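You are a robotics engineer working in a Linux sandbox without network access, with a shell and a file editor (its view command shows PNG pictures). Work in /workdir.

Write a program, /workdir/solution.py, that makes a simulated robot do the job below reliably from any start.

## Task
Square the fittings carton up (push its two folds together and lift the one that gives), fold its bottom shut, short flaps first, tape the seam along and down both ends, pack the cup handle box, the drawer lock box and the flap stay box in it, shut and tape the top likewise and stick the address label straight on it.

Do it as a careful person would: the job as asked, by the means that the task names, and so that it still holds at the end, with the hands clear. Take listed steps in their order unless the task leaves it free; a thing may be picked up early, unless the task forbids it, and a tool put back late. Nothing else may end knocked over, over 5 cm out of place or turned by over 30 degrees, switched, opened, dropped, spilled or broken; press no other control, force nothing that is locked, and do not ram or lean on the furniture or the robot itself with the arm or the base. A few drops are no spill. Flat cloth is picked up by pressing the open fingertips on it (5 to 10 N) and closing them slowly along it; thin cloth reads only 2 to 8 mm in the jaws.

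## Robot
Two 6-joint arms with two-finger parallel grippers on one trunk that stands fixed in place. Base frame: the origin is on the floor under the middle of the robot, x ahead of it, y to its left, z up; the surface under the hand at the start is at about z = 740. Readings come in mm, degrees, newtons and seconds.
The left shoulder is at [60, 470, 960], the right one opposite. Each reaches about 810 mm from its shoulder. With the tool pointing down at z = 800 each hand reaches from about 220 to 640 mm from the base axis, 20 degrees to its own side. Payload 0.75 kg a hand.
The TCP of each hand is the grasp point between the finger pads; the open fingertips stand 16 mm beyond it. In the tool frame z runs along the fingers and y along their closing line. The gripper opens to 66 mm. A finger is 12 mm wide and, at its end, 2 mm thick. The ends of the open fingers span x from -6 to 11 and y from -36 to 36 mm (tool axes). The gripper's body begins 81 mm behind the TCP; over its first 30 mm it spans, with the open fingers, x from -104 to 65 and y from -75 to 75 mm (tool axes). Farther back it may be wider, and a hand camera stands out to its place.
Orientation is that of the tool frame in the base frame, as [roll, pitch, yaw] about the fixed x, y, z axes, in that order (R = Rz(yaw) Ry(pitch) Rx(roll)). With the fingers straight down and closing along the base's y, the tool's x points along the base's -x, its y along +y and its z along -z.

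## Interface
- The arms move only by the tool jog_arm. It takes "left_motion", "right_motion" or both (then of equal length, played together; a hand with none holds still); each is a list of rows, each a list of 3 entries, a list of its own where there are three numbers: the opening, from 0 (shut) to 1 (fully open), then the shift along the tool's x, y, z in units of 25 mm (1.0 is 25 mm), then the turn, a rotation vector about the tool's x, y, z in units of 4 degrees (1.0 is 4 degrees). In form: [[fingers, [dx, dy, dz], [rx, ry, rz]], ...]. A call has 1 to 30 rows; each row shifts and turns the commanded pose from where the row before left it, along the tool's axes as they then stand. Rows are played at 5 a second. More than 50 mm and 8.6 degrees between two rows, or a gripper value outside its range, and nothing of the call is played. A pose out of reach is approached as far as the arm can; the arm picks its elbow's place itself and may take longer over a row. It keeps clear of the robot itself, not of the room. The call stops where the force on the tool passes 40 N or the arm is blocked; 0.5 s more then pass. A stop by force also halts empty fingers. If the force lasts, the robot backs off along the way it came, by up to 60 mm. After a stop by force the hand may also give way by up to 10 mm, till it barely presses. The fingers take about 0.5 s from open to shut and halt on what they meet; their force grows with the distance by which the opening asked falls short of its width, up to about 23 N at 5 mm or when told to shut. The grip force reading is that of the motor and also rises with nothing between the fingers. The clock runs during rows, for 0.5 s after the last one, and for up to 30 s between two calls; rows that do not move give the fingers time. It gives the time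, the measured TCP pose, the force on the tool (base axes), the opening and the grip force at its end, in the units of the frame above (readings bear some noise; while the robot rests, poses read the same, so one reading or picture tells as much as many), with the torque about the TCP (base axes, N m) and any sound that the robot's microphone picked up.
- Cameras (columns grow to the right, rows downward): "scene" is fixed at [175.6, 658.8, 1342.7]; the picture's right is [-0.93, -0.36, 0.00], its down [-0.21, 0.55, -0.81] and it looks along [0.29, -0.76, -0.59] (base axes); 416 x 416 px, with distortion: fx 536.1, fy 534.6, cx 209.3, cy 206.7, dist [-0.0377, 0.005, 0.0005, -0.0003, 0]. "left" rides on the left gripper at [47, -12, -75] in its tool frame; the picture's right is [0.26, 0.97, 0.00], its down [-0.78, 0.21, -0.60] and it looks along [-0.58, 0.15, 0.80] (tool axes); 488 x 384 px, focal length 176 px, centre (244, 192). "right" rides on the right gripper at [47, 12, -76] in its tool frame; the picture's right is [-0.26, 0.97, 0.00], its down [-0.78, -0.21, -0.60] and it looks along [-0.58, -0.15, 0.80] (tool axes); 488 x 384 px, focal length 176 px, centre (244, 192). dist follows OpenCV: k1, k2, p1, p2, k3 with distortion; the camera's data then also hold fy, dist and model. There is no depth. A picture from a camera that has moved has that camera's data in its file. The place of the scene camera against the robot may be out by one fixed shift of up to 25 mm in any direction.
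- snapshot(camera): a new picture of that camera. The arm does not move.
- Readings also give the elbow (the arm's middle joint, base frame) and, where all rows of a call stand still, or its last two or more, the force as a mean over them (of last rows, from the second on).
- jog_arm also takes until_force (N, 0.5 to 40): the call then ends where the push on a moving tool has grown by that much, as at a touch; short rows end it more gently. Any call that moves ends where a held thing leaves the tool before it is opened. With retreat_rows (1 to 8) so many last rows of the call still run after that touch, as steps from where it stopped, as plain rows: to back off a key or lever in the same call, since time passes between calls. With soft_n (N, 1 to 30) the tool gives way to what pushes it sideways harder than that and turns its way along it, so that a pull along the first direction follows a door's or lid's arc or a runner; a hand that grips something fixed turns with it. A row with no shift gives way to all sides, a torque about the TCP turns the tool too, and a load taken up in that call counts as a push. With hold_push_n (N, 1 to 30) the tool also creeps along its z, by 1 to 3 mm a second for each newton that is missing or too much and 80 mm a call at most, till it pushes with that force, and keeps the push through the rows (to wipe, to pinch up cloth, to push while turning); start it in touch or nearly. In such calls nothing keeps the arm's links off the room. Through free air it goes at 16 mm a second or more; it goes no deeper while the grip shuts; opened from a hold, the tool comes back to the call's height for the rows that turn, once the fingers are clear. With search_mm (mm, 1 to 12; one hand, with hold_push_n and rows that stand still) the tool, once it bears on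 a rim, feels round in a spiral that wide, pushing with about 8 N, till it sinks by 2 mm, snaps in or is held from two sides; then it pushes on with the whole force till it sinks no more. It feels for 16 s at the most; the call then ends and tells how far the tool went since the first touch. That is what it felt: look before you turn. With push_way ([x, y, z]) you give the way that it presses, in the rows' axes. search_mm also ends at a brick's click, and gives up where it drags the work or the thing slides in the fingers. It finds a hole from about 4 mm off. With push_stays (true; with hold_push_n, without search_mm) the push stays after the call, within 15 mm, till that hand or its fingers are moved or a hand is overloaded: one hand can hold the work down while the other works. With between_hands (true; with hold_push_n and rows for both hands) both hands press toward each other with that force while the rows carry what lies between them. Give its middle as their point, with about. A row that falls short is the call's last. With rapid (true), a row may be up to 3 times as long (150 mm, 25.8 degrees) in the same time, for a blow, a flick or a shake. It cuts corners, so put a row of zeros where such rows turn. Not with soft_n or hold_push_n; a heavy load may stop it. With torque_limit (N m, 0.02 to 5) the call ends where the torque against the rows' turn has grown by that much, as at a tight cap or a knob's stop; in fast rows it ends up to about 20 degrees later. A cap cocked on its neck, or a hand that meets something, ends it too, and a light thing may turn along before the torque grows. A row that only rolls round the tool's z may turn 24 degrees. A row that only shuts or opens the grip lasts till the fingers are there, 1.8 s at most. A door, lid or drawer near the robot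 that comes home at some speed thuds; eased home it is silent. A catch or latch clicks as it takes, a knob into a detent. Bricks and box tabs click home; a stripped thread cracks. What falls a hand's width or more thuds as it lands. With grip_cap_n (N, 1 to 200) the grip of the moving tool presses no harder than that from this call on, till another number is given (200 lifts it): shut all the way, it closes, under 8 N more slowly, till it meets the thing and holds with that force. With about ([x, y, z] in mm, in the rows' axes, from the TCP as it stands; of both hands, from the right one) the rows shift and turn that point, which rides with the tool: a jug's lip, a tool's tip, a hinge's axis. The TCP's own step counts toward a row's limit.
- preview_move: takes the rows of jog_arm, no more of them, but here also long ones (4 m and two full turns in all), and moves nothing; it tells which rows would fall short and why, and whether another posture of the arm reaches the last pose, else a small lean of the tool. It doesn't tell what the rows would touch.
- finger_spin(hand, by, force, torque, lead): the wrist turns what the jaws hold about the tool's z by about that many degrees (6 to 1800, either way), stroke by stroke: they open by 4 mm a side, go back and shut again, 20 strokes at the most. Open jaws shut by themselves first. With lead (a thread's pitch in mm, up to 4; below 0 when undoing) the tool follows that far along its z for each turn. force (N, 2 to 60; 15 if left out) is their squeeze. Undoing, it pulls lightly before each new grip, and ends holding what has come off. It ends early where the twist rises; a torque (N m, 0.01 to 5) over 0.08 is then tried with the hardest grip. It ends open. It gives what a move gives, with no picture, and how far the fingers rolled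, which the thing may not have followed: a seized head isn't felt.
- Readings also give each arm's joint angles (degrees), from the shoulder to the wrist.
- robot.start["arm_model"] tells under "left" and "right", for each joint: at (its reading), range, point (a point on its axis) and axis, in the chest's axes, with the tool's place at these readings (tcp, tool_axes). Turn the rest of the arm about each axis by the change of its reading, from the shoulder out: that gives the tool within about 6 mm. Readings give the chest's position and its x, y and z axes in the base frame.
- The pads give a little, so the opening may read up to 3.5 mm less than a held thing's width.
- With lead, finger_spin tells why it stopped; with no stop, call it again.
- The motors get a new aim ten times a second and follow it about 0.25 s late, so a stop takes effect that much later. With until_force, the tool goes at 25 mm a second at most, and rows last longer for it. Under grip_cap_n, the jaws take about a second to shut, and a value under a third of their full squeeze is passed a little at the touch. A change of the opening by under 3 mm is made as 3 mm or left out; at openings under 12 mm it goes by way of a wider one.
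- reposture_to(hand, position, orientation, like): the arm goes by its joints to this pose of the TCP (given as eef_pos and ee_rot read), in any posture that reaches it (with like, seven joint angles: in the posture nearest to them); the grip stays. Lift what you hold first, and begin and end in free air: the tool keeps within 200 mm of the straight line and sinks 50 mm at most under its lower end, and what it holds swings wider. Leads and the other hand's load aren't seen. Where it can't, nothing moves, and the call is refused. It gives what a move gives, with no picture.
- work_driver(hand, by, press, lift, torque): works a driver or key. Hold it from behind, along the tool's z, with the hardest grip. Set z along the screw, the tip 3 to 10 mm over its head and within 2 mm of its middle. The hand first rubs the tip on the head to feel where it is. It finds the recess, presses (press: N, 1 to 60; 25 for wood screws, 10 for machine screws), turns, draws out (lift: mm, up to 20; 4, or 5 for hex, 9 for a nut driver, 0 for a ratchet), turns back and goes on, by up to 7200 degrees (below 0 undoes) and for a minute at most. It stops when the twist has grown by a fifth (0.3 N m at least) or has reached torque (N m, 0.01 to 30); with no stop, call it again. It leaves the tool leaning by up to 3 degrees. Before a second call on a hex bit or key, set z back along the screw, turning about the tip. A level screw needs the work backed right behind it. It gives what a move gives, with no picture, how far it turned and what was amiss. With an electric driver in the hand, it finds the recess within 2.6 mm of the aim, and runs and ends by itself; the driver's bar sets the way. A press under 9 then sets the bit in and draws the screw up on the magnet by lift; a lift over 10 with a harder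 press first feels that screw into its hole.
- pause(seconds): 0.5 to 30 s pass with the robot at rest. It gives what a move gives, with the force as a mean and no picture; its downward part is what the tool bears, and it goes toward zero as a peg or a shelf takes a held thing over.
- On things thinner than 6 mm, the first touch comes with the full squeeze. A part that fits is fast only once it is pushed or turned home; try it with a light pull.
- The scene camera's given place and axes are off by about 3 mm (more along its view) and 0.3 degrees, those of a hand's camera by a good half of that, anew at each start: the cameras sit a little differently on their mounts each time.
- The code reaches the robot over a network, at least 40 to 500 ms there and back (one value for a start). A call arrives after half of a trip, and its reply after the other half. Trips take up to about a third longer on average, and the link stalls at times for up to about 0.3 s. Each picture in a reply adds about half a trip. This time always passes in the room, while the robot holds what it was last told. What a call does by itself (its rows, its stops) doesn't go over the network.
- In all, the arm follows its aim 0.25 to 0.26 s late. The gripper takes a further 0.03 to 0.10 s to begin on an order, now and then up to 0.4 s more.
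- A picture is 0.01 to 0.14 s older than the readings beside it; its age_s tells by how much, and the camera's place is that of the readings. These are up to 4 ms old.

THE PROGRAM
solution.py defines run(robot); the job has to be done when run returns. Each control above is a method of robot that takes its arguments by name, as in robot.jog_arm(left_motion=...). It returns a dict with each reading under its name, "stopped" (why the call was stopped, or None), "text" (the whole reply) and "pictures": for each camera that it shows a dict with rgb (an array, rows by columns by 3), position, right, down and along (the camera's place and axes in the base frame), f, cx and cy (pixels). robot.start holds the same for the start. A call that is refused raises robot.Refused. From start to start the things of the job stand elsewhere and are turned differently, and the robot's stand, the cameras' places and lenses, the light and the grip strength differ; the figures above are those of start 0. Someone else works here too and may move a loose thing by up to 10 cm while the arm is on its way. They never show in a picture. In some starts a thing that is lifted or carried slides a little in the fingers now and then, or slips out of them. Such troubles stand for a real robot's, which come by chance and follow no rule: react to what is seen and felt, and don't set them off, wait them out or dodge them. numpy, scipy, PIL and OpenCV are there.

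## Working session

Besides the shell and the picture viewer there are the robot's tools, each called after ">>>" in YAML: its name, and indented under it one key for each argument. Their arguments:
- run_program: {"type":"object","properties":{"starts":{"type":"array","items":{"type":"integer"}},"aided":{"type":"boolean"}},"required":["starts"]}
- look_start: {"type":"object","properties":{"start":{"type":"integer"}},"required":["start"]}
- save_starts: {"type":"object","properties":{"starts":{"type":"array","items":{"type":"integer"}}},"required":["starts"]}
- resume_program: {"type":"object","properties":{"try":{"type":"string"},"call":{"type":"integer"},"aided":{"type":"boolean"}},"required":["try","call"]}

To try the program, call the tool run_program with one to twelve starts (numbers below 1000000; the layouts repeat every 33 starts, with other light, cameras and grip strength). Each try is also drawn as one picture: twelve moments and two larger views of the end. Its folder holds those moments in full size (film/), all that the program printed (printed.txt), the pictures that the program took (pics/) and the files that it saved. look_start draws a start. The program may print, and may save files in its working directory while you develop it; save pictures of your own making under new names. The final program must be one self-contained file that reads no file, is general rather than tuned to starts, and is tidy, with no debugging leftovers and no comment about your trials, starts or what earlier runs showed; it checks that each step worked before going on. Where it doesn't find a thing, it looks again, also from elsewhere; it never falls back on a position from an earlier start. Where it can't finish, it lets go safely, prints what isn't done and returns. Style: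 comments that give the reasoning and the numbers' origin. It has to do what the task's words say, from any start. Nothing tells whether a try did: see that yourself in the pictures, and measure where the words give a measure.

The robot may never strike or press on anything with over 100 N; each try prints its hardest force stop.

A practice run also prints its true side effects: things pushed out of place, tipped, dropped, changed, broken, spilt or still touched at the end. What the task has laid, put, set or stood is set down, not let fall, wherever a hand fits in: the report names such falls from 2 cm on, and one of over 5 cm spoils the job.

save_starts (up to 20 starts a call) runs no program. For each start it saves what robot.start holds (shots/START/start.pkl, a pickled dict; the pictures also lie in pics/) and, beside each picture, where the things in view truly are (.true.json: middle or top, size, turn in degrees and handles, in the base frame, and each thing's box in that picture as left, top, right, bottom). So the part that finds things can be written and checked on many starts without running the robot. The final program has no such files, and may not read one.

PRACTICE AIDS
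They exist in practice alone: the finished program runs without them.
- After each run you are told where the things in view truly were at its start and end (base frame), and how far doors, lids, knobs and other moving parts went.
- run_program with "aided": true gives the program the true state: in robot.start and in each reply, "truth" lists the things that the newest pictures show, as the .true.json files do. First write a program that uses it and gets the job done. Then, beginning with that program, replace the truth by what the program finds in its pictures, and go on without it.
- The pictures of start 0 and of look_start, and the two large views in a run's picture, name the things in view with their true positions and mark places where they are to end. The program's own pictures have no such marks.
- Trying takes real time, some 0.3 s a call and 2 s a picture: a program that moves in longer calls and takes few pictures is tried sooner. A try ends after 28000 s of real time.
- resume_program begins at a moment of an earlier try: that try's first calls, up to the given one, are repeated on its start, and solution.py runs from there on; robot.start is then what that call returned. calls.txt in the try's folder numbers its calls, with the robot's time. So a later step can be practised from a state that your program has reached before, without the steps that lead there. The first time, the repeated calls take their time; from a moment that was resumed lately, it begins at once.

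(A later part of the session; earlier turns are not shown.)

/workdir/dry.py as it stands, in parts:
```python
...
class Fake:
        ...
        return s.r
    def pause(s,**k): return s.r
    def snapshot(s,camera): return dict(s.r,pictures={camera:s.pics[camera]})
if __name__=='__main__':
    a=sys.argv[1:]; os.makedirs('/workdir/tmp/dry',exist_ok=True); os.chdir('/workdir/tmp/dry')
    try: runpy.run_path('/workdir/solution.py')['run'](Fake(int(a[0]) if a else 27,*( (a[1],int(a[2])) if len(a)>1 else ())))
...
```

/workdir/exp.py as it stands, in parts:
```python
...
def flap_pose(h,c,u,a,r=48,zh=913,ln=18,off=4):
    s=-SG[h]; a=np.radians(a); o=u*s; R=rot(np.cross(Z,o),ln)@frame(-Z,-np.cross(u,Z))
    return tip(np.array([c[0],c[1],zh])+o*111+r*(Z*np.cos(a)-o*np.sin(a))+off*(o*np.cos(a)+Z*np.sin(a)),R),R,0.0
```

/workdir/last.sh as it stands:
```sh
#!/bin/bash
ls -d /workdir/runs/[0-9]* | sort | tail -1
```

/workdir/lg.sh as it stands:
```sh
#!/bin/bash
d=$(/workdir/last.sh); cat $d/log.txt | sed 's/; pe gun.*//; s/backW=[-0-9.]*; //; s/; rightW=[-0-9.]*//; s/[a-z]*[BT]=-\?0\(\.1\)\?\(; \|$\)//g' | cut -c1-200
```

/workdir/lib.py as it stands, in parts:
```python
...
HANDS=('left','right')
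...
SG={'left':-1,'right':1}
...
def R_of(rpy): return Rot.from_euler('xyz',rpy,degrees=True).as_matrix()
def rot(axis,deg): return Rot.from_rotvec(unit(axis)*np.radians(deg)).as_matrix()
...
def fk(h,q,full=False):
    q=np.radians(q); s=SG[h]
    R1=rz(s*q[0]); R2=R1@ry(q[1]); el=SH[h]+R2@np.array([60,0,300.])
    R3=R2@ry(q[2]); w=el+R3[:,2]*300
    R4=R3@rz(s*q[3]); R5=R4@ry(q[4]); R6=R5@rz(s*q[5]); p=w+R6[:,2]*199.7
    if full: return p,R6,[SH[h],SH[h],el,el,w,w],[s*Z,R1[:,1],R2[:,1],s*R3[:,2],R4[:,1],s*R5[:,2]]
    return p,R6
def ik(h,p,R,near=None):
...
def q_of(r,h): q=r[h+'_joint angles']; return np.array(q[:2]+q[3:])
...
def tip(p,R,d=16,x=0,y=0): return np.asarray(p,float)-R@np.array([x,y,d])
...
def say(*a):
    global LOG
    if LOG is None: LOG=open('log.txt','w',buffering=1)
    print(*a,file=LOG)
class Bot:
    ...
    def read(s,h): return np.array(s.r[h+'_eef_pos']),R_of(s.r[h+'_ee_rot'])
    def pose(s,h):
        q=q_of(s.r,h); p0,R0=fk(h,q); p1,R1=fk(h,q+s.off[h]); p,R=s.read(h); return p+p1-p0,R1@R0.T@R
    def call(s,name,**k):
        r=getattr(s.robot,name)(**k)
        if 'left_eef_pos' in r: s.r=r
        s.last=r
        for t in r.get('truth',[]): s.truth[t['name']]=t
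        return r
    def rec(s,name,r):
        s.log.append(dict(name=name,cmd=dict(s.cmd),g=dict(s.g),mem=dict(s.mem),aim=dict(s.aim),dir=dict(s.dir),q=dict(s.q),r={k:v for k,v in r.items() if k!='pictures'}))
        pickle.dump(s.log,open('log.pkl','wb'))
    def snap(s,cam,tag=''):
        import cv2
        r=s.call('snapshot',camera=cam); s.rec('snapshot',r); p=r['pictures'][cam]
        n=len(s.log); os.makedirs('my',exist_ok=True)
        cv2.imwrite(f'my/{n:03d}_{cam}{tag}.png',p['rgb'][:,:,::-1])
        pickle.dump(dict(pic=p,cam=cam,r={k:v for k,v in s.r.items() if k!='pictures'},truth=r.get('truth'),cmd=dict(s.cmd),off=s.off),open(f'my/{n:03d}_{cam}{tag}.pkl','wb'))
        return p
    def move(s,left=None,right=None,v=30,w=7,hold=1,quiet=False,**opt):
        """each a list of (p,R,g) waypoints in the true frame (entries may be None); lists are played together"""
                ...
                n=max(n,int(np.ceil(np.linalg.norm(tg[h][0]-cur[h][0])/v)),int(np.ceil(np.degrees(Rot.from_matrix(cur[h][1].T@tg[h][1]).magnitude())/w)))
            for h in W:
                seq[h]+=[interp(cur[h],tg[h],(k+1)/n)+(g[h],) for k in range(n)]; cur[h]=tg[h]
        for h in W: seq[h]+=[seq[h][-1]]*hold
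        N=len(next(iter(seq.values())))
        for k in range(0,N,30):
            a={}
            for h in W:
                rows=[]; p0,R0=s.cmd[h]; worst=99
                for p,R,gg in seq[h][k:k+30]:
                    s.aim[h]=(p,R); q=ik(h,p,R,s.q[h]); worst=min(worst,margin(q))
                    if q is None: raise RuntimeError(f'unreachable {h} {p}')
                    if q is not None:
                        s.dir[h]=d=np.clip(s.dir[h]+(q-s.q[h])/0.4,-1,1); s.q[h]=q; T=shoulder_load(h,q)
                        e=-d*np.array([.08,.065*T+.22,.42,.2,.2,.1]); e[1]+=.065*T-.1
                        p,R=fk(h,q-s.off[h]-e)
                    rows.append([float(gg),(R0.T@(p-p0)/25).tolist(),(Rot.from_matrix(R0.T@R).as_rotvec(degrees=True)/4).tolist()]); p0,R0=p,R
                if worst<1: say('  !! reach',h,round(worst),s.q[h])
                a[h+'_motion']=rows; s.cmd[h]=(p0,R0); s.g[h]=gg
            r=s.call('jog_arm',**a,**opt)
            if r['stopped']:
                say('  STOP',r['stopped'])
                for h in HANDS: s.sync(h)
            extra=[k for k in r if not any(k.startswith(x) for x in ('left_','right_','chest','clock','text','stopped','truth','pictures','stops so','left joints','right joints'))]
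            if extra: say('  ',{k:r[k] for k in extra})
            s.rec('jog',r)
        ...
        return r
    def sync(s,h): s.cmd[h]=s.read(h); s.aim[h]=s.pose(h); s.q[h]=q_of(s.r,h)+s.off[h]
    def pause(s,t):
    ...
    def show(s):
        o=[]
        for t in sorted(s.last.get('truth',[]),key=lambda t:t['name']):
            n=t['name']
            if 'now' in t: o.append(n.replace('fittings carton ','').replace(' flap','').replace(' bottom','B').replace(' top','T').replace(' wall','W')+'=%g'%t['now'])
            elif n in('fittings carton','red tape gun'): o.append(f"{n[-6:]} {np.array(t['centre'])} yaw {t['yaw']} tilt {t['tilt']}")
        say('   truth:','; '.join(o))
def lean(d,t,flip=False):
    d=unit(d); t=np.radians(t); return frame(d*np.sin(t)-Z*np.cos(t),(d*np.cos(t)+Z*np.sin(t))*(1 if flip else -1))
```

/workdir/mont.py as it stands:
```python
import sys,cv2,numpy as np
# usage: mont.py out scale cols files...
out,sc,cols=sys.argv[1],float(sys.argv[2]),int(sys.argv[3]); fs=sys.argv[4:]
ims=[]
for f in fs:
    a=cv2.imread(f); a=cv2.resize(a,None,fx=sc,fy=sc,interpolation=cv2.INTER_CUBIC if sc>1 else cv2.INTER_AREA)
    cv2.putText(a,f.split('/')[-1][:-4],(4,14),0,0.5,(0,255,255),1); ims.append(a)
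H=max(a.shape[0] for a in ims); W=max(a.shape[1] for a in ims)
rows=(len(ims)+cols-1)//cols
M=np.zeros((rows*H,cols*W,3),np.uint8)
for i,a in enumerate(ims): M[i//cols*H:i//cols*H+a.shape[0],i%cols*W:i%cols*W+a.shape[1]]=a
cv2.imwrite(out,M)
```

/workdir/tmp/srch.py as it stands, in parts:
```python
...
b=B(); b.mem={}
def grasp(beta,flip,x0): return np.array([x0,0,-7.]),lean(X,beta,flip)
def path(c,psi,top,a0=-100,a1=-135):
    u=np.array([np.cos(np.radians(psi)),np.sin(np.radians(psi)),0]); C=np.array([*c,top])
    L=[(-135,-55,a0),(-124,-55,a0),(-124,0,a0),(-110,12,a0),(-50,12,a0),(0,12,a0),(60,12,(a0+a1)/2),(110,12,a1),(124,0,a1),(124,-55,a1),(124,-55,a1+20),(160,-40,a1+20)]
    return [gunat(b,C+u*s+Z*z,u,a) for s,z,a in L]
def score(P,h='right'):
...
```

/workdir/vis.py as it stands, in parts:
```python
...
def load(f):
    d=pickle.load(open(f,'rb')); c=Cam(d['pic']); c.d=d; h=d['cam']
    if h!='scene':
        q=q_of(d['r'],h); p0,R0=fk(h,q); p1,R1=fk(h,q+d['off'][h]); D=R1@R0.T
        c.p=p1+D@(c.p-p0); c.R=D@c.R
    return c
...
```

View /workdir/tmp/m.png

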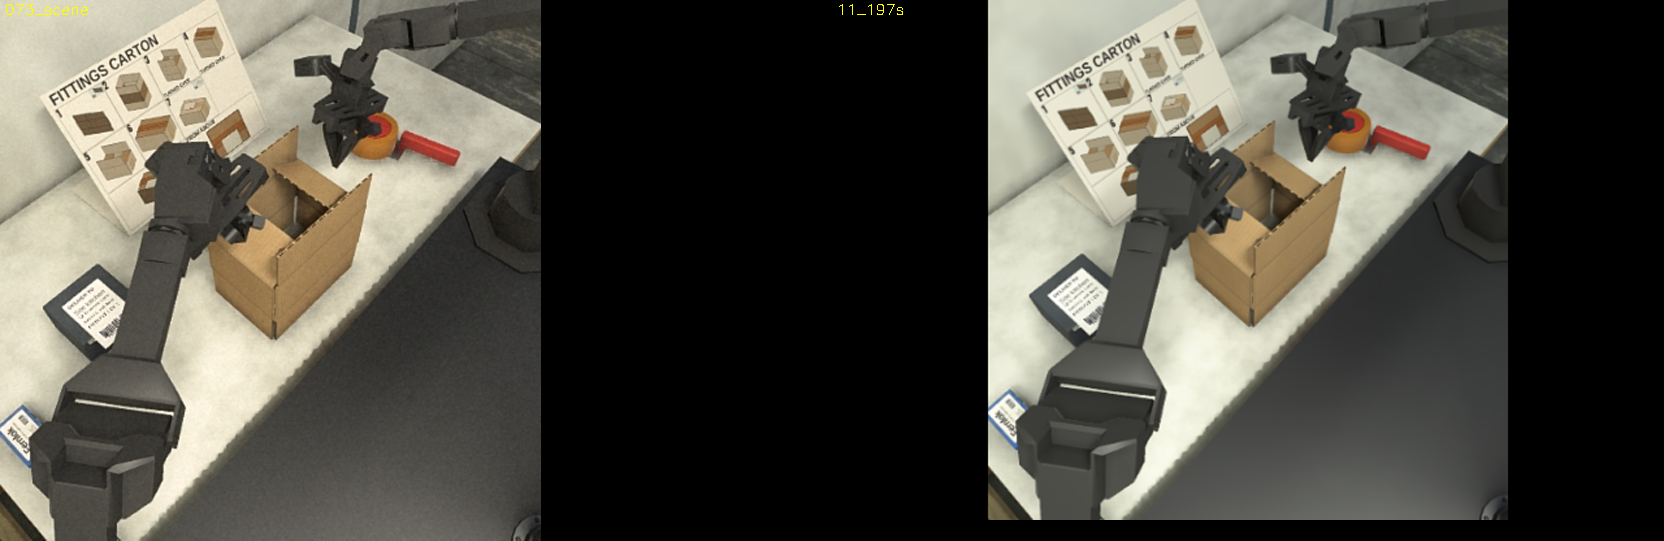

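```bash
cd /workdir; cat >> exp.py <<'E'
def hdg(a): return np.array([np.cos(np.radians(a)),np.sin(np.radians(a)),0])
def clamp2(h,c,psi,ang,lam,gap):
    """ang 0: D405 up; lam>0 tilts the hand toward its D405 side"""
    s=-SG[h]; u=hdg(psi); R=rot(u,ang)@lean(-s*u,90-lam); return tip(np.asarray(c,float)+u*s*gap,R),R
E
cat > tmp/k1.py <<'E'
import sys; sys.path.insert(0,'/workdir')
from exp import *
for c in ([350,-150],[380,-130],[350,-100]):
  for psi in (90,120,135):
    print(c,psi)
    for h in HANDS:
      for ang,lam,z in ((0,15,866),(0,25,794),(90,0,900),(-90,0,900),(179,-15,866)):
        p,R=clamp2(h,[*c,z],psi,ang,lam,110); q=ik(h,p,R); 
        print('  ',h[0],ang,lam,None if q is None else q.round(),(p-R[:,2]*200).round())
E
python3 tmp/k1.py | head -70
```

```text
[350, -150] 90
   l 0 15 [ 46.  38. 104. -60. -51.  34.] [350. 169. 922.]
   l 0 25 [ 47.  45. 100. -64. -43.  35.] [350. 156. 885.]
   l 90 0 [ 45.  41. 104. -50. -66. 116.] [350. 176. 900.]
   l -90 0 [ 45.  41. 104. -50. -66. -64.] [350. 176. 900.]
   l 179 -15 [  46.   38.  104.  -59.  -51. -148.] [349. 169. 922.]
   r 0 15 [   0.   26.  134.   85.   76. -159.] [ 350. -469.  922.]
   r 0 25 [   3.   34.  132.   86.   65. -164.] [ 350. -456.  885.]
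   r 90 0 [ -1.  31. 133.  89.  90. -73.] [ 350. -476.  900.]
   r -90 0 [ -1.  31. 133.  89.  90. 107.] [ 350. -476.  900.]
   r 179 -15 [  0.  26. 134.  85.  76.  20.] [ 349. -469.  922.]
[350, -150] 120
   l 0 15 [ 69.  33. 116.  13. -45.  -7.] [191. 126. 922.]
   l 0 25 [ 69.  40. 112.  13. -37.  -7.] [197. 115. 885.]
   l 90 0 [ 69.  36. 117.  11. -63.  85.] [187. 132. 900.]
   l -90 0 [ 69.  36. 117.  11. -63. -95.] [187. 132. 900.]
   l 179 -15 [ 69.  33. 116.  13. -45. 172.] [190. 125. 922.]
   r 0 15 [   6.   42.   95.   62.   95. -141.] [ 509. -426.  922.]
   r 0 25 [   7.   47.   95.   57.   83. -145.] [ 503. -415.  885.]
   r 90 0 [  5.  46.  93.  70. 106. -52.] [ 513. -432.  900.]
   r -90 0 [  5.  46.  93.  70. 106. 128.] [ 513. -432.  900.]
   r 179 -15 [ 6. 42. 95. 62. 95. 38.] [ 508. -426.  922.]
[350, -150] 135
   l 0 15 [ 81.  36. 108.  49. -48. -27.] [125.  75. 922.]
   l 0 25 [ 80.  43. 104.  52. -41. -28.] [134.  66. 885.]
   l 90 0 [ 81.  39. 109.  41. -65.  70.] [119.  81. 900.]
   l -90 0 [  81.   39.  109.   41.  -65. -110.] [119.  81. 900.]
   l 179 -15 [ 81.  36. 108.  50. -48. 152.] [124.  75. 922.]
   r 0 15 [  10.   53.   71.   57.  108. -134.] [ 575. -375.  922.]
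   r 0 25 [  12.   57.   72.   50.   97. -139.] [ 566. -366.  885.]
   r 90 0 [ 10.  57.  69.  68. 118. -41.] [ 581. -381.  900.]
   r -90 0 [ 10.  57.  69.  68. 118. 139.] [ 581. -381.  900.]
   r 179 -15 [ 10.  53.  71.  57. 108.  44.] [ 575. -376.  922.]
[380, -130] 90
   l 0 15 [ 41.  39. 101. -66. -53.  37.] [380. 189. 922.]
   l 0 25 [ 43.  46.  98. -70. -45.  38.] [380. 176. 885.]
   l 90 0 [ 41.  42. 102. -55. -68. 119.] [380. 196. 900.]
   l -90 0 [ 41.  42. 102. -55. -68. -61.] [380. 196. 900.]
   l 179 -15 [  41.   39.  102.  -65.  -53. -145.] [379. 189. 922.]
   r 0 15 [   4.   29.  127.   87.   75. -155.] [ 380. -449.  922.]
   r 0 25 [   6.   36.  125.   87.   64. -159.] [ 380. -436.  885.]
   r 90 0 [  3.  33. 126. -88. -89. 111.] [ 380. -456.  900.]
   r -90 0 [  3.  33. 126. -88. -89. -69.] [ 380. -456.  900.]
   r 179 -15 [  4.  28. 127.  87.  75.  24.] [ 379. -449.  922.]
[380, -130] 120
   l 0 15 [ 64.  32. 117.   5. -45.  -3.] [221. 146. 922.]
   l 0 25 [ 63.  40. 113.   5. -38.  -3.] [227. 135. 885.]
   l 90 0 [ 64.  35. 118.   4. -64.  88.] [217. 152. 900.]
   l -90 0 [ 64.  35. 118.   4. -64. -92.] [217. 152. 900.]
   l 179 -15 [ 64.  32. 117.   6. -45. 176.] [220. 145. 922.]
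   r 0 15 [   8.   47.   85.   64.   96. -136.] [ 539. -406.  922.]
   r 0 25 [   9.   51.   85.   58.   85. -140.] [ 533. -395.  885.]
   r 90 0 [  7.  50.  83.  74. 107. -46.] [ 543. -412.  900.]
   r -90 0 [  7.  50.  83.  74. 107. 134.] [ 543. -412.  900.]
   r 179 -15 [ 8. 47. 85. 64. 96. 43.] [ 538. -406.  922.]
[380, -130] 135
   l 0 15 [ 76.  35. 112.  42. -48. -23.] [155.  95. 922.]
   l 0 25 [ 75.  42. 107.  44. -40. -23.] [164.  86. 885.]
   l 90 0 [ 76.  38. 112.  35. -65.  73.] [149. 101. 900.]
   l -90 0 [  76.   38.  112.   35.  -65. -107.] [149. 101. 900.]
   l 179 -15 [ 76.  35. 111.  43. -48. 156.] [154.  95. 922.]
   r 0 15 [  12.   60.   57.   60.  111. -127.] [ 605. -355.  922.]
   r 0 25 [  13.   63.   59.   52.  101. -133.] [ 596. -346.  885.]
   r 90 0 [ 11.  64.  54.  73. 119. -32.] [ 611. -361.  900.]
   r -90 0 [ 11.  64.  54.  73. 119. 148.] [ 611. -361.  900.]
   r 179 -15 [ 12.  60.  57.  60. 110.  52.] [ 605. -356.  922.]
[350, -100] 90
   l 0 15 [ 41.  35. 112. -62. -56.  30.] [350. 219. 922.]
   l 0 25 [ 42.  41. 109. -64. -48.  30.] [350. 206. 885.]
   l 90 0 [ 40.  38. 113. -54. -71. 114.] [350. 226. 900.]
```

```bash
cd /workdir; cat > tmp/k2.py <<'E'
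import sys; sys.path.insert(0,'/workdir'); sys.path.insert(0,'/workdir/tmp')
from srch import *
b.mem['gr']=grasp(45,True,30)
for c,psi in (((360,-130),135),((350,-180),120)):
  for top in (920,845):
    P=path(c,psi,top); s,Q=score(P); print(c,psi,top,s)
    for i in (0,3,5,7,9,11): print('  ',Q[i].round(),P[i][0].round(),(P[i][0]-P[i][1][:,2]*200).round())
H=np.array([315,-599,769.]);yaw=10
hd=hdg(yaw); side=np.cross(Z,hd); G=H+hd*30-Z*7; R=lean(hd,45,True); Pv=H+hd*248; Pv[2]=740
for an in (0,20,40,60,80,90):
    p,Rr=Pv+rot(side,an)@(G-Pv),rot(side,an)@R; print(an,ik('right',p,Rr).round(),p.round())
import pickle
L=pickle.load(open('tmp/layouts.pkl','rb'))
for k in sorted(L)[:33]:
    t=L[k]; 
    l=[v for n,v in t.items() if 'leaf' in n or 'sheet' in n or 'instr' in n]; g=t.get('red tape gun')
    print(k,l[0]['centre'] if l else None,l[0]['yaw'] if l else None,(g['handles'][0],g['yaw']) if g else None, t['label feeder']['centre'][:2] if 'label feeder' in t else None)
E
python3 tmp/k2.py
```

```text
(360, -130) 135 920 24.223249932064434
   [ 31.  -5. 105.   5.  34. -21.] [ 458. -218. 1074.] [ 340. -300. 1213.]
   [ 35.  -7.  94.  -0.  47. -14.] [ 440. -200. 1141.] [ 323. -283. 1280.]
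   [ 55.  -7.  94. -19.  50.  12.] [ 362. -122. 1141.] [ 245. -205. 1280.]
   [ 94.  25.  66. -60.  84.  33.] [ 200.   39. 1101.] [  30.   10. 1201.]
   [ 95.  29.  73. -61.  80.  43.] [ 191.   49. 1034.] [  20.   20. 1134.]
   [ 89.  16.  78. -49.  69.  45.] [ 211.   29. 1080.] [  69.  -29. 1209.]
(360, -130) 135 845 9.821367047375322
   [ 31.  -1. 115.   8.  20. -25.] [ 458. -218.  999.] [ 340. -300. 1138.]
   [ 35.  -6. 107.  -0.  33. -13.] [ 440. -200. 1066.] [ 323. -283. 1205.]
   [ 55.  -6. 107. -24.  37.  20.] [ 362. -122. 1066.] [ 245. -205. 1205.]
   [ 94.  27.  77. -62.  78.  45.] [ 200.   39. 1026.] [  30.   10. 1126.]
   [ 95.  34.  80. -64.  74.  53.] [191.  49. 959.] [  20.   20. 1059.]
   [ 89.  19.  88. -54.  61.  56.] [ 211.   29. 1005.] [  69.  -29. 1134.]
(350, -180) 120 920 14.590473513725101
   [ 30. -18. 118. -12.  35.   3.] [ 422. -290. 1074.] [ 287. -340. 1213.]
   [ 35. -18. 105. -14.  49.   6.] [ 409. -269. 1141.] [ 274. -318. 1280.]
   [ 57. -12. 100. -31.  57.  32.] [ 354. -173. 1141.] [ 219. -223. 1280.]
   [ 89.  32.  54. -60.  96.  34.] [ 240.   25. 1101.] [  67.   41. 1201.]
   [ 90.  36.  60. -60.  91.  43.] [ 233.   37. 1034.] [  60.   53. 1134.]
   [ 86.  21.  71. -50.  80.  51.] [ 247.   12. 1080.] [  95.   -7. 1209.]
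(350, -180) 120 845 10.423887260787755
   [ 30. -13. 128. -20.  20.  12.] [ 422. -290.  999.] [ 287. -340. 1138.]
   [ 35. -17. 119. -19.  35.  12.] [ 409. -269. 1066.] [ 274. -318. 1205.]
   [ 57. -11. 113. -37.  45.  42.] [ 354. -173. 1066.] [ 219. -223. 1205.]
   [ 89.  33.  66. -60.  89.  46.] [ 240.   25. 1026.] [  67.   41. 1126.]
   [ 90.  40.  68. -60.  85.  54.] [233.  37. 959.] [  60.   53. 1059.]
   [ 86.  23.  82. -52.  72.  61.] [ 247.   12. 1005.] [  95.   -7. 1134.]
0 [ -46.   26.  150.  -59.  -43. -175.] [ 345. -594.  762.]
20 [-31.   4. 139.  44.  24. 100.] [ 365. -590.  835.]
40 [-19.   7. 114.   3.  55. 149.] [ 409. -582.  897.]
60 [-11.  25.  80.  -5.  90. 159.] [ 471. -572.  940.]Traceback (most recent call last):
  File "/workdir/tmp/k2.py", line 11, in <module>
    p,Rr=Pv+rot(side,an)@(G-Pv),rot(side,an)@R; print(an,ik('right',p,Rr).round(),p.round())
                                                         ^^^^^^^^^^^^^^^^^^^^^^
AttributeError: 'NoneType' object has no attribute 'round'
```

```bash
cd /workdir; cat > tmp/k3.py <<'E'
import sys; sys.path.insert(0,'/workdir'); sys.path.insert(0,'/workdir/tmp')
from srch import *
def why(P,h='right'):
    best=(-999,'')
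    for q0 in ([0,0,90,0,60,0],[0,0,90,0,-60,0]):
        q=np.array(q0,float); m=(99,'')
        for i,(p,R) in enumerate(P):
            q1=ik(h,p,R,q if i else None) if i else ik(h,p,R,q)
            if q1 is None: return (-99,'far')
            if i and np.abs(q1-q).max()>60: m=min(m,(-50,'jmp'))
            q=q1; w=p-R[:,2]*200-SH[h]; mm=np.minimum(q-LO,HI-q)
            m=min(m,(mm.min(),'q%d'%(mm.argmin()+1)),(abs(q[4])-10,'sng'),((600-np.linalg.norm(w))/2,'far'))
        best=max(best,m)
    return best
for beta,flip in((55,False),(45,False),(48,True)):
    b.mem['gr']=grasp(beta,flip,30); print('beta',beta,'flip',flip)
    for psi in (90,100,110,120,135):
        print(psi,' '.join('%4d%-3s'%min(why(path((x,y),psi,t)) for t in(920,845)) for x in(320,360,400) for y in(-120,-160,-200,-240)))
E
python3 tmp/k3.py; python3 - <<'E'
import pickle
L=pickle.load(open('/workdir/tmp/layouts.pkl','rb'))
print(type(L)); k=sorted(L)[0]; print(L[k].keys())
for k in sorted(L)[:33]:
    t=L[k]; 
    l=[v for n,v in t.items() if 'leaf' in n or 'sheet' in n or 'instr' in n]; g=t.get('red tape gun')
    print(k,l[0]['centre'][:2] if l else None,l[0]['yaw'] if l else None,(g['handles'][0][:2],g['yaw']) if g else None, t['label feeder']['centre'][:2] if 'label feeder' in t else None, t['fittings carton']['centre'][:2] if 'fittings carton' in t else None)
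E
```

```text
beta 55 flip False
90  -99far  -99far  -99far  -99far  -99far  -99far  -99far  -99far  -99far  -99far  -99far  -99far
100  -99far  -99far  -99far  -99far  -99far  -99far  -99far  -99far  -99far  -99far  -99far  -99far
110  -99far  -99far  -99far    3q6   -99far  -99far  -99far    0q6   -99far  -99far  -99far   -4q5 
120  -99far  -99far   -3q6     0q4   -99far  -99far    0q5    -2q4   -99far  -99far    0q4    -4q4 
135    0q4    -4q4   -50jmp  -50jmp   -2q4   -50jmp  -50jmp  -50jmp  -50jmp  -50jmp  -50jmp  -50jmp
beta 45 flip False
90  -99far  -99far  -99far  -99far  -99far  -99far  -99far  -99far  -99far  -99far  -99far  -99far
100  -99far  -99far  -99far    1far  -99far  -99far  -99far   -1far  -99far  -99far  -99far  -99far
110  -99far  -99far    2far    6q6   -99far  -99far    1far    6q5   -99far  -99far   -1far    5q4 
120  -99far    5far    6q4   -50jmp  -99far    5far    1q4   -50jmp  -99far    4far   -2q4   -50jmp
135   -2q4   -50jmp  -50jmp  -50jmp  -50jmp  -50jmp  -50jmp  -50jmp  -50jmp  -50jmp  -50jmp  -50jmp
beta 48 flip True
90  -99far  -99far  -99far  -99far  -99far  -99far  -99far  -99far  -99far  -99far  -99far  -99far
100  -99far  -99far  -99far  -99far  -99far  -99far  -99far  -99far  -99far  -99far  -99far  -99far
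110  -99far  -99far   -2far   16far  -99far  -99far  -99far   14far  -99far  -99far  -99far   11far
120  -99far    0far   15sng   14sng  -99far    0far   13sng   13sng  -99far    0far   13sng   13sng
135   13sng   13sng   14sng   17sng   14sng   14sng   15sng   17sng   16sng   15sng   17sng   19sng
<class 'dict'>
dict_keys(['fittings carton', 'cup handle box', 'fittings carton inside', 'drawer lock box', 'flap stay box', 'address label', 'fittings carton left bottom flap', 'fittings carton front bottom flap', 'fittings carton back bottom flap', 'fittings carton left wall', 'fittings carton back wall', 'label feeder', 'fittings carton left top flap', 'fittings carton front top flap', 'fittings carton back top flap', 'fittings carton right bottom flap', 'fittings carton right wall'])
0 None None None [581.0, 90.0] [453.0, -187.0]
1 [726.0, -93.0] -89.0 None [556.0, 223.0] [460.0, -133.0]
2 [621.0, -274.0] -93.0 None [527.0, 104.0] [302.0, -195.0]
3 [753.0, -315.0] -92.0 ([334.0, -604.0], -7.0) [526.0, 109.0] [366.0, -233.0]
4 None None ([365.0, -599.0], 10.0) None [434.0, -210.0]
5 [689.0, -204.0] -91.0 None [476.0, 20.0] [405.0, -193.0]
6 None None None [612.0, 270.0] [346.0, -68.0]
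7 None None None [531.0, 90.0] [380.0, -205.0]
8 None None None [575.0, 183.0] [465.0, -109.0]
9 None None None [594.0, 127.0] None
10 None None None None None
11 [704.0, -101.0] -98.0 None [569.0, 201.0] [279.0, -34.0]
12 None None None [661.0, 81.0] None
13 None None None [631.0, 190.0] [480.0, -105.0]
14 [777.0, -344.0] -98.0 ([368.0, -624.0], 10.0) [647.0, 57.0] None
15 None None ([334.0, -682.0], 21.0) [473.0, 94.0] [568.0, -291.0]
16 None None ([341.0, -627.0], 14.0) [624.0, 91.0] [338.0, -170.0]
17 None None None [490.0, 79.0] [469.0, -212.0]
18 None None None None [387.0, -243.0]
19 [727.0, -219.0] -86.0 ([426.0, -606.0], 14.0) None None
20 None None ([411.0, -561.0], 12.0) [534.0, 94.0] [503.0, -171.0]
21 None None None [541.0, 51.0] [461.0, -251.0]
22 None None None [486.0, 52.0] [368.0, -184.0]
23 None None None [491.0, 111.0] [341.0, -246.0]
24 [635.0, -175.0] -88.0 ([385.0, -561.0], 13.0) [534.0, 141.0] None
25 None None None [724.0, 192.0] [487.0, -102.0]
26 [709.0, -117.0] -83.0 None [498.0, 212.0] [442.0, -171.0]
27 [739.0, -230.0] -90.0 None [531.0, 140.0] [380.0, -155.0]
28 None None None [491.0, 163.0] [340.0, -164.0]
29 None None None [648.0, 172.0] None
30 None None None [531.0, 140.0] [380.0, -155.0]
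31 None None None [511.0, 59.0] [400.0, -307.0]
32 None None None [534.0, 190.0] [408.0, -115.0]
```

```bash
cd /workdir; cat >> exp.py <<'E'
def both(b,f,L,**k): return b.move(**{h:[f(h,*a) for a in L] for h in HANDS},**k)
def flap2(c,o,half,zh,a,R,r=50,off=4):
    a=np.radians(a); return tip(np.array([c[0],c[1],zh])+o*half+r*(Z*np.cos(a)-o*np.sin(a))+off*(o*np.cos(a)+Z*np.sin(a)),R),R,0.0
def cstate(b):
    t=b.truth['fittings carton inside']; return np.array(t['top']),t['yaw']%180
E
cat > solution.py <<'E'
import sys; sys.path.insert(0,'/workdir')
from exp import *
def run(robot):
    b=Bot(robot,'023',58)
    S=np.array([347,-149,868.]); T=np.array([360,-130,868.])
    both(b,clamp2,[(S,88,0,15,112),(S,88,0,15,100)],v=10)
    both(b,clamp2,[(S+Z*25,88,0,15,100)]+[(S+(T-S)*k/6+Z*25,88+47*k/6,0,15,100) for k in range(1,7)]+[(T+Z*6,135,0,15,100)],v=12,w=4)
    both(b,clamp2,[(T,135,0,15,100)],v=3); b.snap('scene'); b.show()
    both(b,clamp2,[(T,135,0,15,125)],v=8); b.show()
    both(b,clamp2,[(T+Z*100,135,0,35,160)],quiet=True); b.snap('scene'); b.show()
    c,psi=cstate(b); u=hdg(psi); n=hdg(psi-90); say(c,psi)
    fl=lambda h,a,r=48,off=4: flap_pose(h,c,u,a,r,off=off)
    both(b,fl,[(0,55,40)],quiet=True)
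    both(b,fl,[(0,55,15)]+[(a,) for a in np.linspace(15,135,9)],v=10); b.show()
    both(b,fl,[(a,) for a in np.linspace(135,45,5)]+[(20,110,10)],v=12,quiet=True); b.snap('scene'); b.show()
    RR={'left':lean(-Y,45),'right':lean(Y,45)}
    lf=lambda h,a,r=55,off=4: flap2(c,-SG[h]*n,77,917,a,RR[h],r,off)
    both(b,lf,[(0,115,30),(0,55,30)],quiet=True); b.snap('scene')
    for A in ((0,10,20),(30,40,50),(60,70,80),(90,)):
        both(b,lf,[(a,) for a in A],v=8); b.show()
    b.snap('scene')
    both(b,lf,[(a,) for a in (70,50,30,15)],v=10); b.snap('scene'); b.show()
E
python3 dry.py 27 023 58
```

```text
  !! reach left -4 [ 77.89  34.05 110.74  45.61 -47.23 -25.24] @ #60 t=154.8 l [278. -48. 878.] err [ 2.8 -1.2  6.3] a2.3 F [
  !! reach left -4 [  53.54   29.45   64.11 -168.38  -72.51 -130.6 ] @ #67 t=154.8 l [352. -70. 897.] err [-3.5  5.1 11.7] a0.8 F [
dry lines 12Traceback (most recent call last):
  File "/workdir/dry.py", line 40, in <module>
    try: runpy.run_path('/workdir/solution.py')['run'](Fake(int(a[0]) if a else 27,*( (a[1],int(a[2])) if len(a)>1 else ())))
         ~~~~~~~~~~~~~~~~~~~~~~~~~~~~~~~~~~~~~~~~~~~~~^^^^^^^^^^^^^^^^^^^^^^^^^^^^^^^^^^^^^^^^^^^^^^^^^^^^^^^^^^^^^^^^^^^^^^^
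  File "/workdir/solution.py", line 15, in run
    both(b,fl,[(a,) for a in np.linspace(135,45,5)]+[(20,110,10)],v=12,quiet=True); b.snap('scene'); b.show()
    ~~~~^^^^^^^^^^^^^^^^^^^^^^^^^^^^^^^^^^^^^^^^^^^^^^^^^^^^^^^^^^^^^^^^^^^^^^^^^^
  File "/workdir/exp.py", line 77, in both
    def both(b,f,L,**k): return b.move(**{h:[f(h,*a) for a in L] for h in HANDS},**k)
                                ~~~~~~^^^^^^^^^^^^^^^^^^^^^^^^^^^^^^^^^^^^^^^^^^^^^^^
  File "/workdir/lib.py", line 106, in move
    if q is None: raise RuntimeError(f'unreachable {h} {p}')
                  ^^^^^^^^^^^^^^^^^^^^^^^^^^^^^^^^^^^^^^^^^^
RuntimeError: unreachable left [ 352.04  -61.82 1023.33]
```

```bash
cd /workdir; python3 - <<'E'
import re
s=open('lib.py').read()
s=s.replace("    def sync(s,h):","""    def repost(s,h,p,R,sg,g=None):
        q=ik(h,p,R,np.array([0,0,90,0,60*sg,0]))
        if q[4]*sg<0: q=np.array([*q[:3],(q[3]+360)%360-180,-q[4],(q[5]+360)%360-180])
        qr=q-s.off[h]; p1,R1=fk(h,qr)
        r=s.call('reposture_to',hand=h,position=p1.tolist(),orientation=Rot.from_matrix(R1).as_euler('xyz',degrees=True).tolist(),like=[qr[0],qr[1],0,*qr[2:]])
        s.cmd[h]=(p1,R1); s.aim[h]=(np.array(p,float),R); s.q[h]=q; s.rec('repost',r)
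        say(f"#{len(s.log)} t={r['clock']} repost {h} want {q.round()} got {(q_of(r,h)+s.off[h]).round()} err {(s.pose(h)[0]-p).round(1)} {r['stopped']}")
    def sync(s,h):""")
s=s.replace("""if worst<1: say('  !! reach',h,round(worst),s.q[h])""","""if worst<1 or low<12: say('  !! reach',h,round(worst),'q5min',round(low),s.q[h].round())""")
s=s.replace("rows=[]; p0,R0=s.cmd[h]; worst=99","rows=[]; p0,R0=s.cmd[h]; worst=99; low=99")
s=s.replace("                    if q is not None:\n","                    if q is not None:\n                        low=min(low,abs(q[4]))\n")
open('lib.py','w').write(s)
s=open('dry.py').read()
s=s.replace("    def pause(s,**k)","""    def reposture_to(s,hand,position,orientation,like):
        s.r=dict(s.r); h=hand; s.cmd[h]=(np.array(position),R_of(orientation)); s.r[h+'_eef_pos']=position; s.r[h+'_ee_rot']=orientation; s.r[h+'_joint angles']=list(like); return s.r
    def pause(s,**k)""")
s=s.replace("os.chdir('/workdir/tmp/dry')","os.chdir('/workdir/tmp/dry'); os.environ['DRY']='1'")
open('dry.py','w').write(s)
s=open('exp.py').read()
s=s.replace("def cstate(b):\n","def cstate(b,dflt=(360,-130,911,135)):\n    if os.environ.get('DRY'): return np.array(dflt[:3],float),dflt[3]\n")
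open('exp.py','w').write(s)
E
cat > tmp/k4.py <<'E'
import sys; sys.path.insert(0,'/workdir')
from exp import *
c=np.array([360,-130,0]); u=hdg(135); n=hdg(45)
def show(h,name,L):
    o=[]
    for p,R,*_ in L:
        q=ik(h,p,R); o.append('None' if q is None else str(q.round().astype(int)))
    print(h[0],name,*o)
for h in HANDS:
    s=-SG[h]
    for az,t in ((135,18),(135,10),(110,20),(90,20),(90,30),(90,45),(90,60),(60,40),(60,60),(110,60)):
        R=lean(-s*hdg(az),t)
        show(h,f'short az{az} t{t}',[flap2(c,s*u,111,913,a,R) for a in (0,135)])
        show(h,f'    long       ',[flap2(c,s*n,77,917,a,R) for a in (0,90)])
E
python3 tmp/k4.py
```

```text
l short az135 t18 [70 30 64 -8 70 27] [68 42 59 -8 63 26]
l     long        None None
l short az135 t10 [69 37 51 -4 83 24] [67 50 43 -4 78 22]
l     long        None None
l short az110 t20 [67 27 69  1 64 -4] [65 39 64  2 57 -6]
l     long        None None
l short az90 t20 [ 64  29  67   9  67 -29] [ 62  41  61  11  60 -31]
l     long        None None
l short az90 t30 [ 62  23  79  17  52 -36] [ 61  36  74  20  45 -41]
l     long        [ 51  49  33  19  75 -41] [ 56  51  38  18  66 -38]
l short az90 t45 [ 59  18  94  40  34 -58] [ 58  32  89  51  29 -71]
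l     long        [ 48  38  60  37  52 -58] [ 53  41  63  38  44 -57]
l short az90 t60 [  57   17  105   85   29 -103] [ 56  32  98 -81 -30  60]
l     long        [ 45  35  74  66  42 -85] [ 51  39  76  73  35 -91]
l short az60 t40 [ 54  29  73  40  65 -79] [ 53  43  65  42  61 -84]
l     long        None None
l short az60 t60 [  49   29   84   67   63 -103] [  49   44   74   70   61 -108]
l     long        [ 40  61  26  59  83 -82] [ 45  60  36  60  74 -87]
l short az110 t60 [ 66  13 111 -44  -5  42] [ 64  29 104 -23 -14  19]
l     long        [ 51  28  85  65  18 -74] [ 58  34  85  83  11 -89]
r short az135 t18 [  26   25   73   17   89 -110] [  31   27   86   18   73 -110]
r     long        [  39    5  101   18   77 -101] [  40   17   93   19   73 -101]
r short az135 t10 [  30   23   74   10   85 -106] [  35   25   87   10   70 -104]
r     long        [ 44   4 100  10  76 -94] [ 44  16  93  11  72 -95]
r short az110 t20 [ 25  19  82  20  78 -89] [ 30  22  95  22  62 -90]
r     long        [ 39  -1 108  21  67 -79] [ 39  12 101  21  62 -80]
r short az90 t20 [ 26  14  89  19  69 -70] [ 31  18 101  22  53 -70]
r     long        [ 41  -5 113  17  60 -57] [ 41   8 107  19  53 -58]
r short az90 t30 [ 22  13  95  31  64 -80] [ 27  17 106  36  49 -85]
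r     long        [ 36  -7 119  30  54 -69] [ 37   6 113  33  47 -73]
r short az90 t45 [ 16  12 102  50  62 -98] [  21   18  113   61   49 -110]
r     long        [ 28  -9 128  54  50 -94] [  31    5  122   60   44 -101]
r short az90 t60 [  11   15  108   69   66 -115] [  16   22  117   80   58 -132]
r     long        [  22   -6  135   77   56 -119] [  26    9  128   85   52 -128]
r short az60 t40 [ 24   2 113  39  37 -62] [ 31   9 123  59  22 -80]
r     long        [ 43 -17 133  24  27 -35] [ 44  -2 128  35  18 -46]
r short az60 t60 [ 19   2 127 -89 -35  64] [ 26  13 134 -56 -36  31]
r     long        [ 39 -19 148 -69 -19  57] [ 40  -1 141 -43 -25  30]
r short az110 t60 [  11   26   91   59   85 -117] [  15   31  101   64   74 -129]
r     long        [  19    5  122   65   73 -123] [  23   18  114   68   69 -126]
```

```bash
cd /workdir; cat > solution.py <<'E'
import sys; sys.path.insert(0,'/workdir')
from exp import *
def run(robot):
    b=Bot(robot,'023',58)
    S=np.array([347,-149,868.]); T=np.array([355,-105,868.])
    b.move(left=clamp2('left',S+Z*60,88,0,15,230)); b.repost('left',*clamp2('left',S+Z*60,88,0,15,230),-1)
    both(b,clamp2,[(S,88,0,15,135),(S,88,0,15,112)],v=20)
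    both(b,clamp2,[(S,88,0,15,100)],v=6)
    both(b,clamp2,[(S+Z*25,88,0,15,100)]+[(S+(T-S)*k/6+Z*25,88+47*k/6,0,15,100) for k in range(1,7)]+[(T+Z*6,135,0,15,100)],v=12,w=4)
    both(b,clamp2,[(T,135,0,15,100)],v=3); b.snap('scene'); b.show()
    both(b,clamp2,[(T,135,0,15,125)],v=8); b.show()
    both(b,clamp2,[(T+Z*130,135,0,15,170)],quiet=True); b.snap('scene'); b.show()
    c,psi=cstate(b,(355,-105,911,135)); u=hdg(psi); n=hdg(psi-90); say(c,psi)
    RS={'left':lean(-u,18),'right':lean(u,18)}
    fl=lambda h,a,r=48,off=4: flap2(c,-SG[h]*u,111,913,a,RS[h],r,off)
    b.repost('left',*fl('left',0,100,60)[:2],1)
    both(b,fl,[(0,100,60),(0,55,40)],quiet=True)
    both(b,fl,[(0,55,15)]+[(a,) for a in np.linspace(15,135,9)],v=10); b.show()
    both(b,fl,[(a,) for a in np.linspace(135,45,5)]+[(20,110,10)],v=12,quiet=True); b.snap('scene'); b.show()
    RR={'left':lean(-Y,45),'right':lean(Y,45)}
    lf=lambda h,a,r=55,off=4: flap2(c,-SG[h]*n,77,917,a,RR[h],r,off)
    both(b,lf,[(0,115,30),(0,55,30)],quiet=True); b.snap('scene')
    for A in ((0,10,20),(30,40,50),(60,70,80),(90,)):
        both(b,lf,[(a,) for a in A],v=8); b.show()
    b.snap('scene')
    both(b,lf,[(a,) for a in (70,50,30,15)],v=10); b.snap('scene'); b.show()
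E
python3 dry.py 27 023 58
```

```text
dry lines 25
```

>>> resume_program:
  try: "runs/023_start27"
  call: 58
  aided: true

```text
start 27: the program ran to its end; ended at 202 s after 24 calls; force stops 0; side effects: none; picture: runs/025_start27/film.png
truly, at the start (base frame, mm): fittings carton middle [380.0, -155.0, 742.0], turned -90.0 degrees; cup handle box middle [277.0, 168.0, 761.0], turned 119.0 degrees; fittings carton inside top [335.0, -155.0, 818.0], turned -90.0 degrees; drawer lock box middle [398.0, 225.0, 760.0], turned -78.0 degrees; flap stay box middle [404.0, 70.0, 757.0], turned -167.0 degrees; address label middle [505.0, 140.0, 815.0], turned -90.0 degrees; fittings carton back wall middle [380.0, -305.0, 751.0], turned to 178.0 degrees (shut 90.0, open 0.0); fittings carton back bottom flap middle [291.0, -305.0, 751.0], turned to 0.0 degrees (shut 90.0, open 0.0); fittings carton left wall middle [380.0, -120.0, 748.0], turned to 2.0 degrees (shut 90.0, open 0.0); fittings carton front bottom flap middle [291.0, -155.0, 742.0], turned to 0.0 degrees (shut 90.0, open 0.0); fittings carton left bottom flap middle [295.0, -120.0, 748.0], turned to 0.0 degrees (shut 90.0, open 0.0); fittings carton back top flap middle [469.0, -305.0, 751.0], turned to 0.0 degrees (shut 90.0, open 0.0); fittings carton front top flap middle [469.0, -155.0, 742.0], turned to 0.0 degrees (shut 90.0, open 0.0); fittings carton left top flap middle [465.0, -120.0, 748.0], turned to 0.0 degrees (shut 90.0, open 0.0); label feeder middle [531.0, 140.0, 777.0], turned -90.0 degrees; leaflet middle [739.0, -230.0, 873.0], turned -90.0 degrees
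truly, at the end (base frame, mm): fittings carton middle [449.0, -191.0, 866.0], turned 32.0 degrees; cup handle box middle [252.0, 399.0, 761.0], turned 90.0 degrees; drawer lock box middle [448.0, 346.0, 760.0], turned 1.0 degrees; flap stay box middle [339.0, 347.0, 757.0], turned -180.0 degrees; address label middle [505.0, 140.0, 815.0], turned -90.0 degrees; fittings carton left bottom flap middle [341.0, -173.0, 951.0], turned to 1.4 degrees (shut 90.0, open 0.0); fittings carton back bottom flap middle [423.0, -40.0, 955.0], turned to 1.4 degrees (shut 90.0, open 0.0); fittings carton back wall middle [423.0, -40.0, 866.0], turned to 112.6 degrees (shut 90.0, open 0.0); fittings carton left wall middle [340.0, -173.0, 866.0], turned to 67.4 degrees (shut 90.0, open 0.0); fittings carton front bottom flap middle [449.0, -191.0, 955.0], turned to -0.6 degrees (shut 90.0, open 0.0); fittings carton right bottom flap middle [531.0, -58.0, 951.0], turned to 1.2 degrees (shut 90.0, open 0.0); fittings carton right wall middle [531.0, -57.0, 866.0], turned to 67.4 degrees (shut 90.0, open 0.0); fittings carton back top flap middle [423.0, -40.0, 778.0], turned to 1.0 degrees (shut 90.0, open 0.0); fittings carton left top flap middle [340.0, -173.0, 782.0], turned to -0.0 degrees (shut 90.0, open 0.0); fittings carton front top flap middle [449.0, -191.0, 778.0], turned to -0.4 degrees (shut 90.0, open 0.0); label feeder middle [531.0, 140.0, 777.0], turned -90.0 degrees
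truly, parts that move: fittings carton back wall turns from 90 (shut) to 0 (open) degrees: 178 at the start, 88.1 to 178 on the way, 112.6 at the end; fittings carton back bottom flap turns from 90 (shut) to 0 (open) degrees: 0 at the start, -1.3 to 1.5 on the way, 1.4 at the end; fittings carton left wall turns from 90 (shut) to 0 (open) degrees: 2 at the start, 2 to 91.9 on the way, 67.4 at the end; fittings carton front bottom flap turns from 90 (shut) to 0 (open) degrees: 0 at the start, -1.1 to 0.9 on the way, -0.6 at the end; fittings carton left bottom flap turns from 90 (shut) to 0 (open) degrees: 0 at the start, 0 to 6.9 on the way, 1.4 at the end; fittings carton back top flap turns from 90 (shut) to 0 (open) degrees: 0 at the start, -0.1 to 5.5 on the way, 1 at the end; fittings carton front top flap turns from 90 (shut) to 0 (open) degrees: 0 at the start, -0.6 to 1 on the way, -0.4 at the end; fittings carton left top flap turns from 90 (shut) to 0 (open) degrees: 0 at the start, 0 to 0 on the way, -0 at the end
```

```bash
cd /workdir; ./lg.sh; d=$(./last.sh); python3 mont.py tmp/m.png 0.9 4 $d/my/*.png
```

```text
#59 t=156.3 l [356.  96. 932.] err [-0.9  0.3  2. ] a0.4 F [ 2. -1. -2.] o 65.5
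#60 t=160.6 repost left want [ 31.  21. 120. -77. -60.  39.] got [ 31.  22. 120. -77. -60.  39.] err [ 0.2 -0.3 -2.9] None
#61 t=162.9 l [351. -22. 872.] err [-0.1  4.  -9.3] a1.0 F [-2.  6.  3.] o 65.5 | r [ 343. -276.  872.] err [ 2.  -0.   0.2] a0.6 F [ 1. -3.  0.] o 65.9
#62 t=164.3 l [351. -34. 872.] err [16.9 16.3 -9.6] a2.5 F [-3. 19.  6.] o 65.9 | r [ 343. -264.  872.] err [  8.3 -12.1   0.1] a2.4 F [ -2. -18.   3.] o 65.9
#63 t=168.5 l [273. -23. 878.] err [-10.7  -3.   -5.8] a1.5 F [-4.  5.  4.] o 65.5 | r [ 437. -187.  878.] err [ 12.7 -12.1   2.4] a2.1 F [ 0. -3.  2.] o 65.9
#64 t=169.7 l [273. -23. 872.] err [-10.7  -2.5  -6.4] a1.5 F [-3.  3.  3.] o 65.5 | r [ 437. -187.  872.] err [ 12.6 -11.2   2.1] a2.1 F [ 1. -2.  2.] o 65.9
   truth: carton [ 290. -176.  867.] yaw -33.0 tilt 90; backT=0.6; leftW=76.2; 
#66 t=171.3 l [256.  -6. 872.] err [ 1.9  3.5 -7.6] a1.1 F [ 1. -2. -2.] o 65.5 | r [ 454. -204.  872.] err [1.1 1.8 1.3] a0.3 F [-5. -0.  2.] o 65.9
   truth: carton [ 286. -172.  866.] yaw -32.0 tilt 90; backT=0.6; leftW=76.6; 
   truth: carton [ 286. -172.  866.] yaw -32.0 tilt 90; backT=0.6; leftW=76.6; 
[ 327. -108.  911.] 148.0
#69 t=176.3 repost left want [ 82.  20.  71. -14.  78.  51.] got [ 82.  20.  72. -14.  77.  51.] err [-1.9  2.4 -8.5] None
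#71 t=184.5 l [260. -66. 897.] err [ -2.4   2.9 -11.2] a1.5 F [ 1. -7. -1.] o 0.0 | r [ 394. -150.  897.] err [1.5 0.3 1.2] a0.5 F [1. 0. 2.] o 0.0
   truth: carton [ 292. -159.  866.] yaw 16.0 tilt 90; backB=-1.3; frontB=-1.1; frontT=-0.4; leftB=1.6; leftW=37.3; rightB=1.7; 
   truth: carton [ 379. -184.  866.] yaw 31.0 tilt 90; backB=-1.1; frontB=0.9; leftB=1.4; leftW=62.1; rightB=1.2; 
#76 t=194.2 l [360. -44. 981.] err [ -1.9   1.9 -11. ] a1.3 F [-2.  4.  0.] o 0.0 | r [ 294. -172.  981.] err [-0.5  0.5  1.2] a0.2 F [-2. -3.  1.] o 0.0
   truth: carton [ 415. -187.  866.] yaw 28.0 tilt 90; backB=-0.2; frontB=-0.6; leftB=1.6; leftW=66.1; rightB=1.2; 
#77 t=196.2 l [347. -65. 967.] err [ -0.5   2.9 -11.5] a1.4 F [-2.  3.  0.] o 0.0 | r [ 307. -151.  967.] err [-0.5  0.5  1.2] a0.5 F [-2. -2. -0.] o 0.0
   truth: carton [ 436. -190.  866.] yaw 29.0 tilt 90; backB=1.5; backT=0.2; frontB=-0.6; leftB=1.7; leftW=67.2; rightB=1.2; 
#78 t=198.1 l [339. -77. 942.] err [-0.5  1.3 -8.9] a1.0 F [1. 1. 1.] o 0.0 | r [ 315. -139.  942.] err [2.8 1.1 5.6] a1.5 F [-1. -4.  7.] o 0.0
   truth: carton [ 449. -191.  866.] yaw 31.0 tilt 90; backB=1.4; backT=0.4; frontB=-0.6; frontT=0.2; leftB=4.2; leftW=67.4; rightB=1.2; 
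#79 t=199.3 l [339. -78. 932.] err [-0.5  2.7 -6.4] a0.8 F [-0.  4.  6.] o 0.0 | r [ 315. -138.  932.] err [ 5.9  1.7 14.7] a3.0 F [-4. -8. 18.] o 0.0
   truth: carton [ 448. -190.  866.] yaw 31.0 tilt 90; backB=1.4; backT=1.2; frontB=-0.6; frontT=-0.6; leftB=6.9; leftW=67.4; rightB=1.2; 
#81 t=201.8 l [362. -40. 982.] err [ -0.6   2.  -11.6] a1.2 F [ 4. -5. -1.] o 0.0 | r [ 292. -176.  982.] err [-0.7  0.  -0.7] a0.3 F [ 3.  2. -0.] o 0.0
   truth: carton [ 449. -191.  866.] yaw 32.0 tilt 90; backB=1.4; backT=1; frontB=-0.6; frontT=-0.4; leftB=1.4; leftW=67.4; rightB=1.2; 
```

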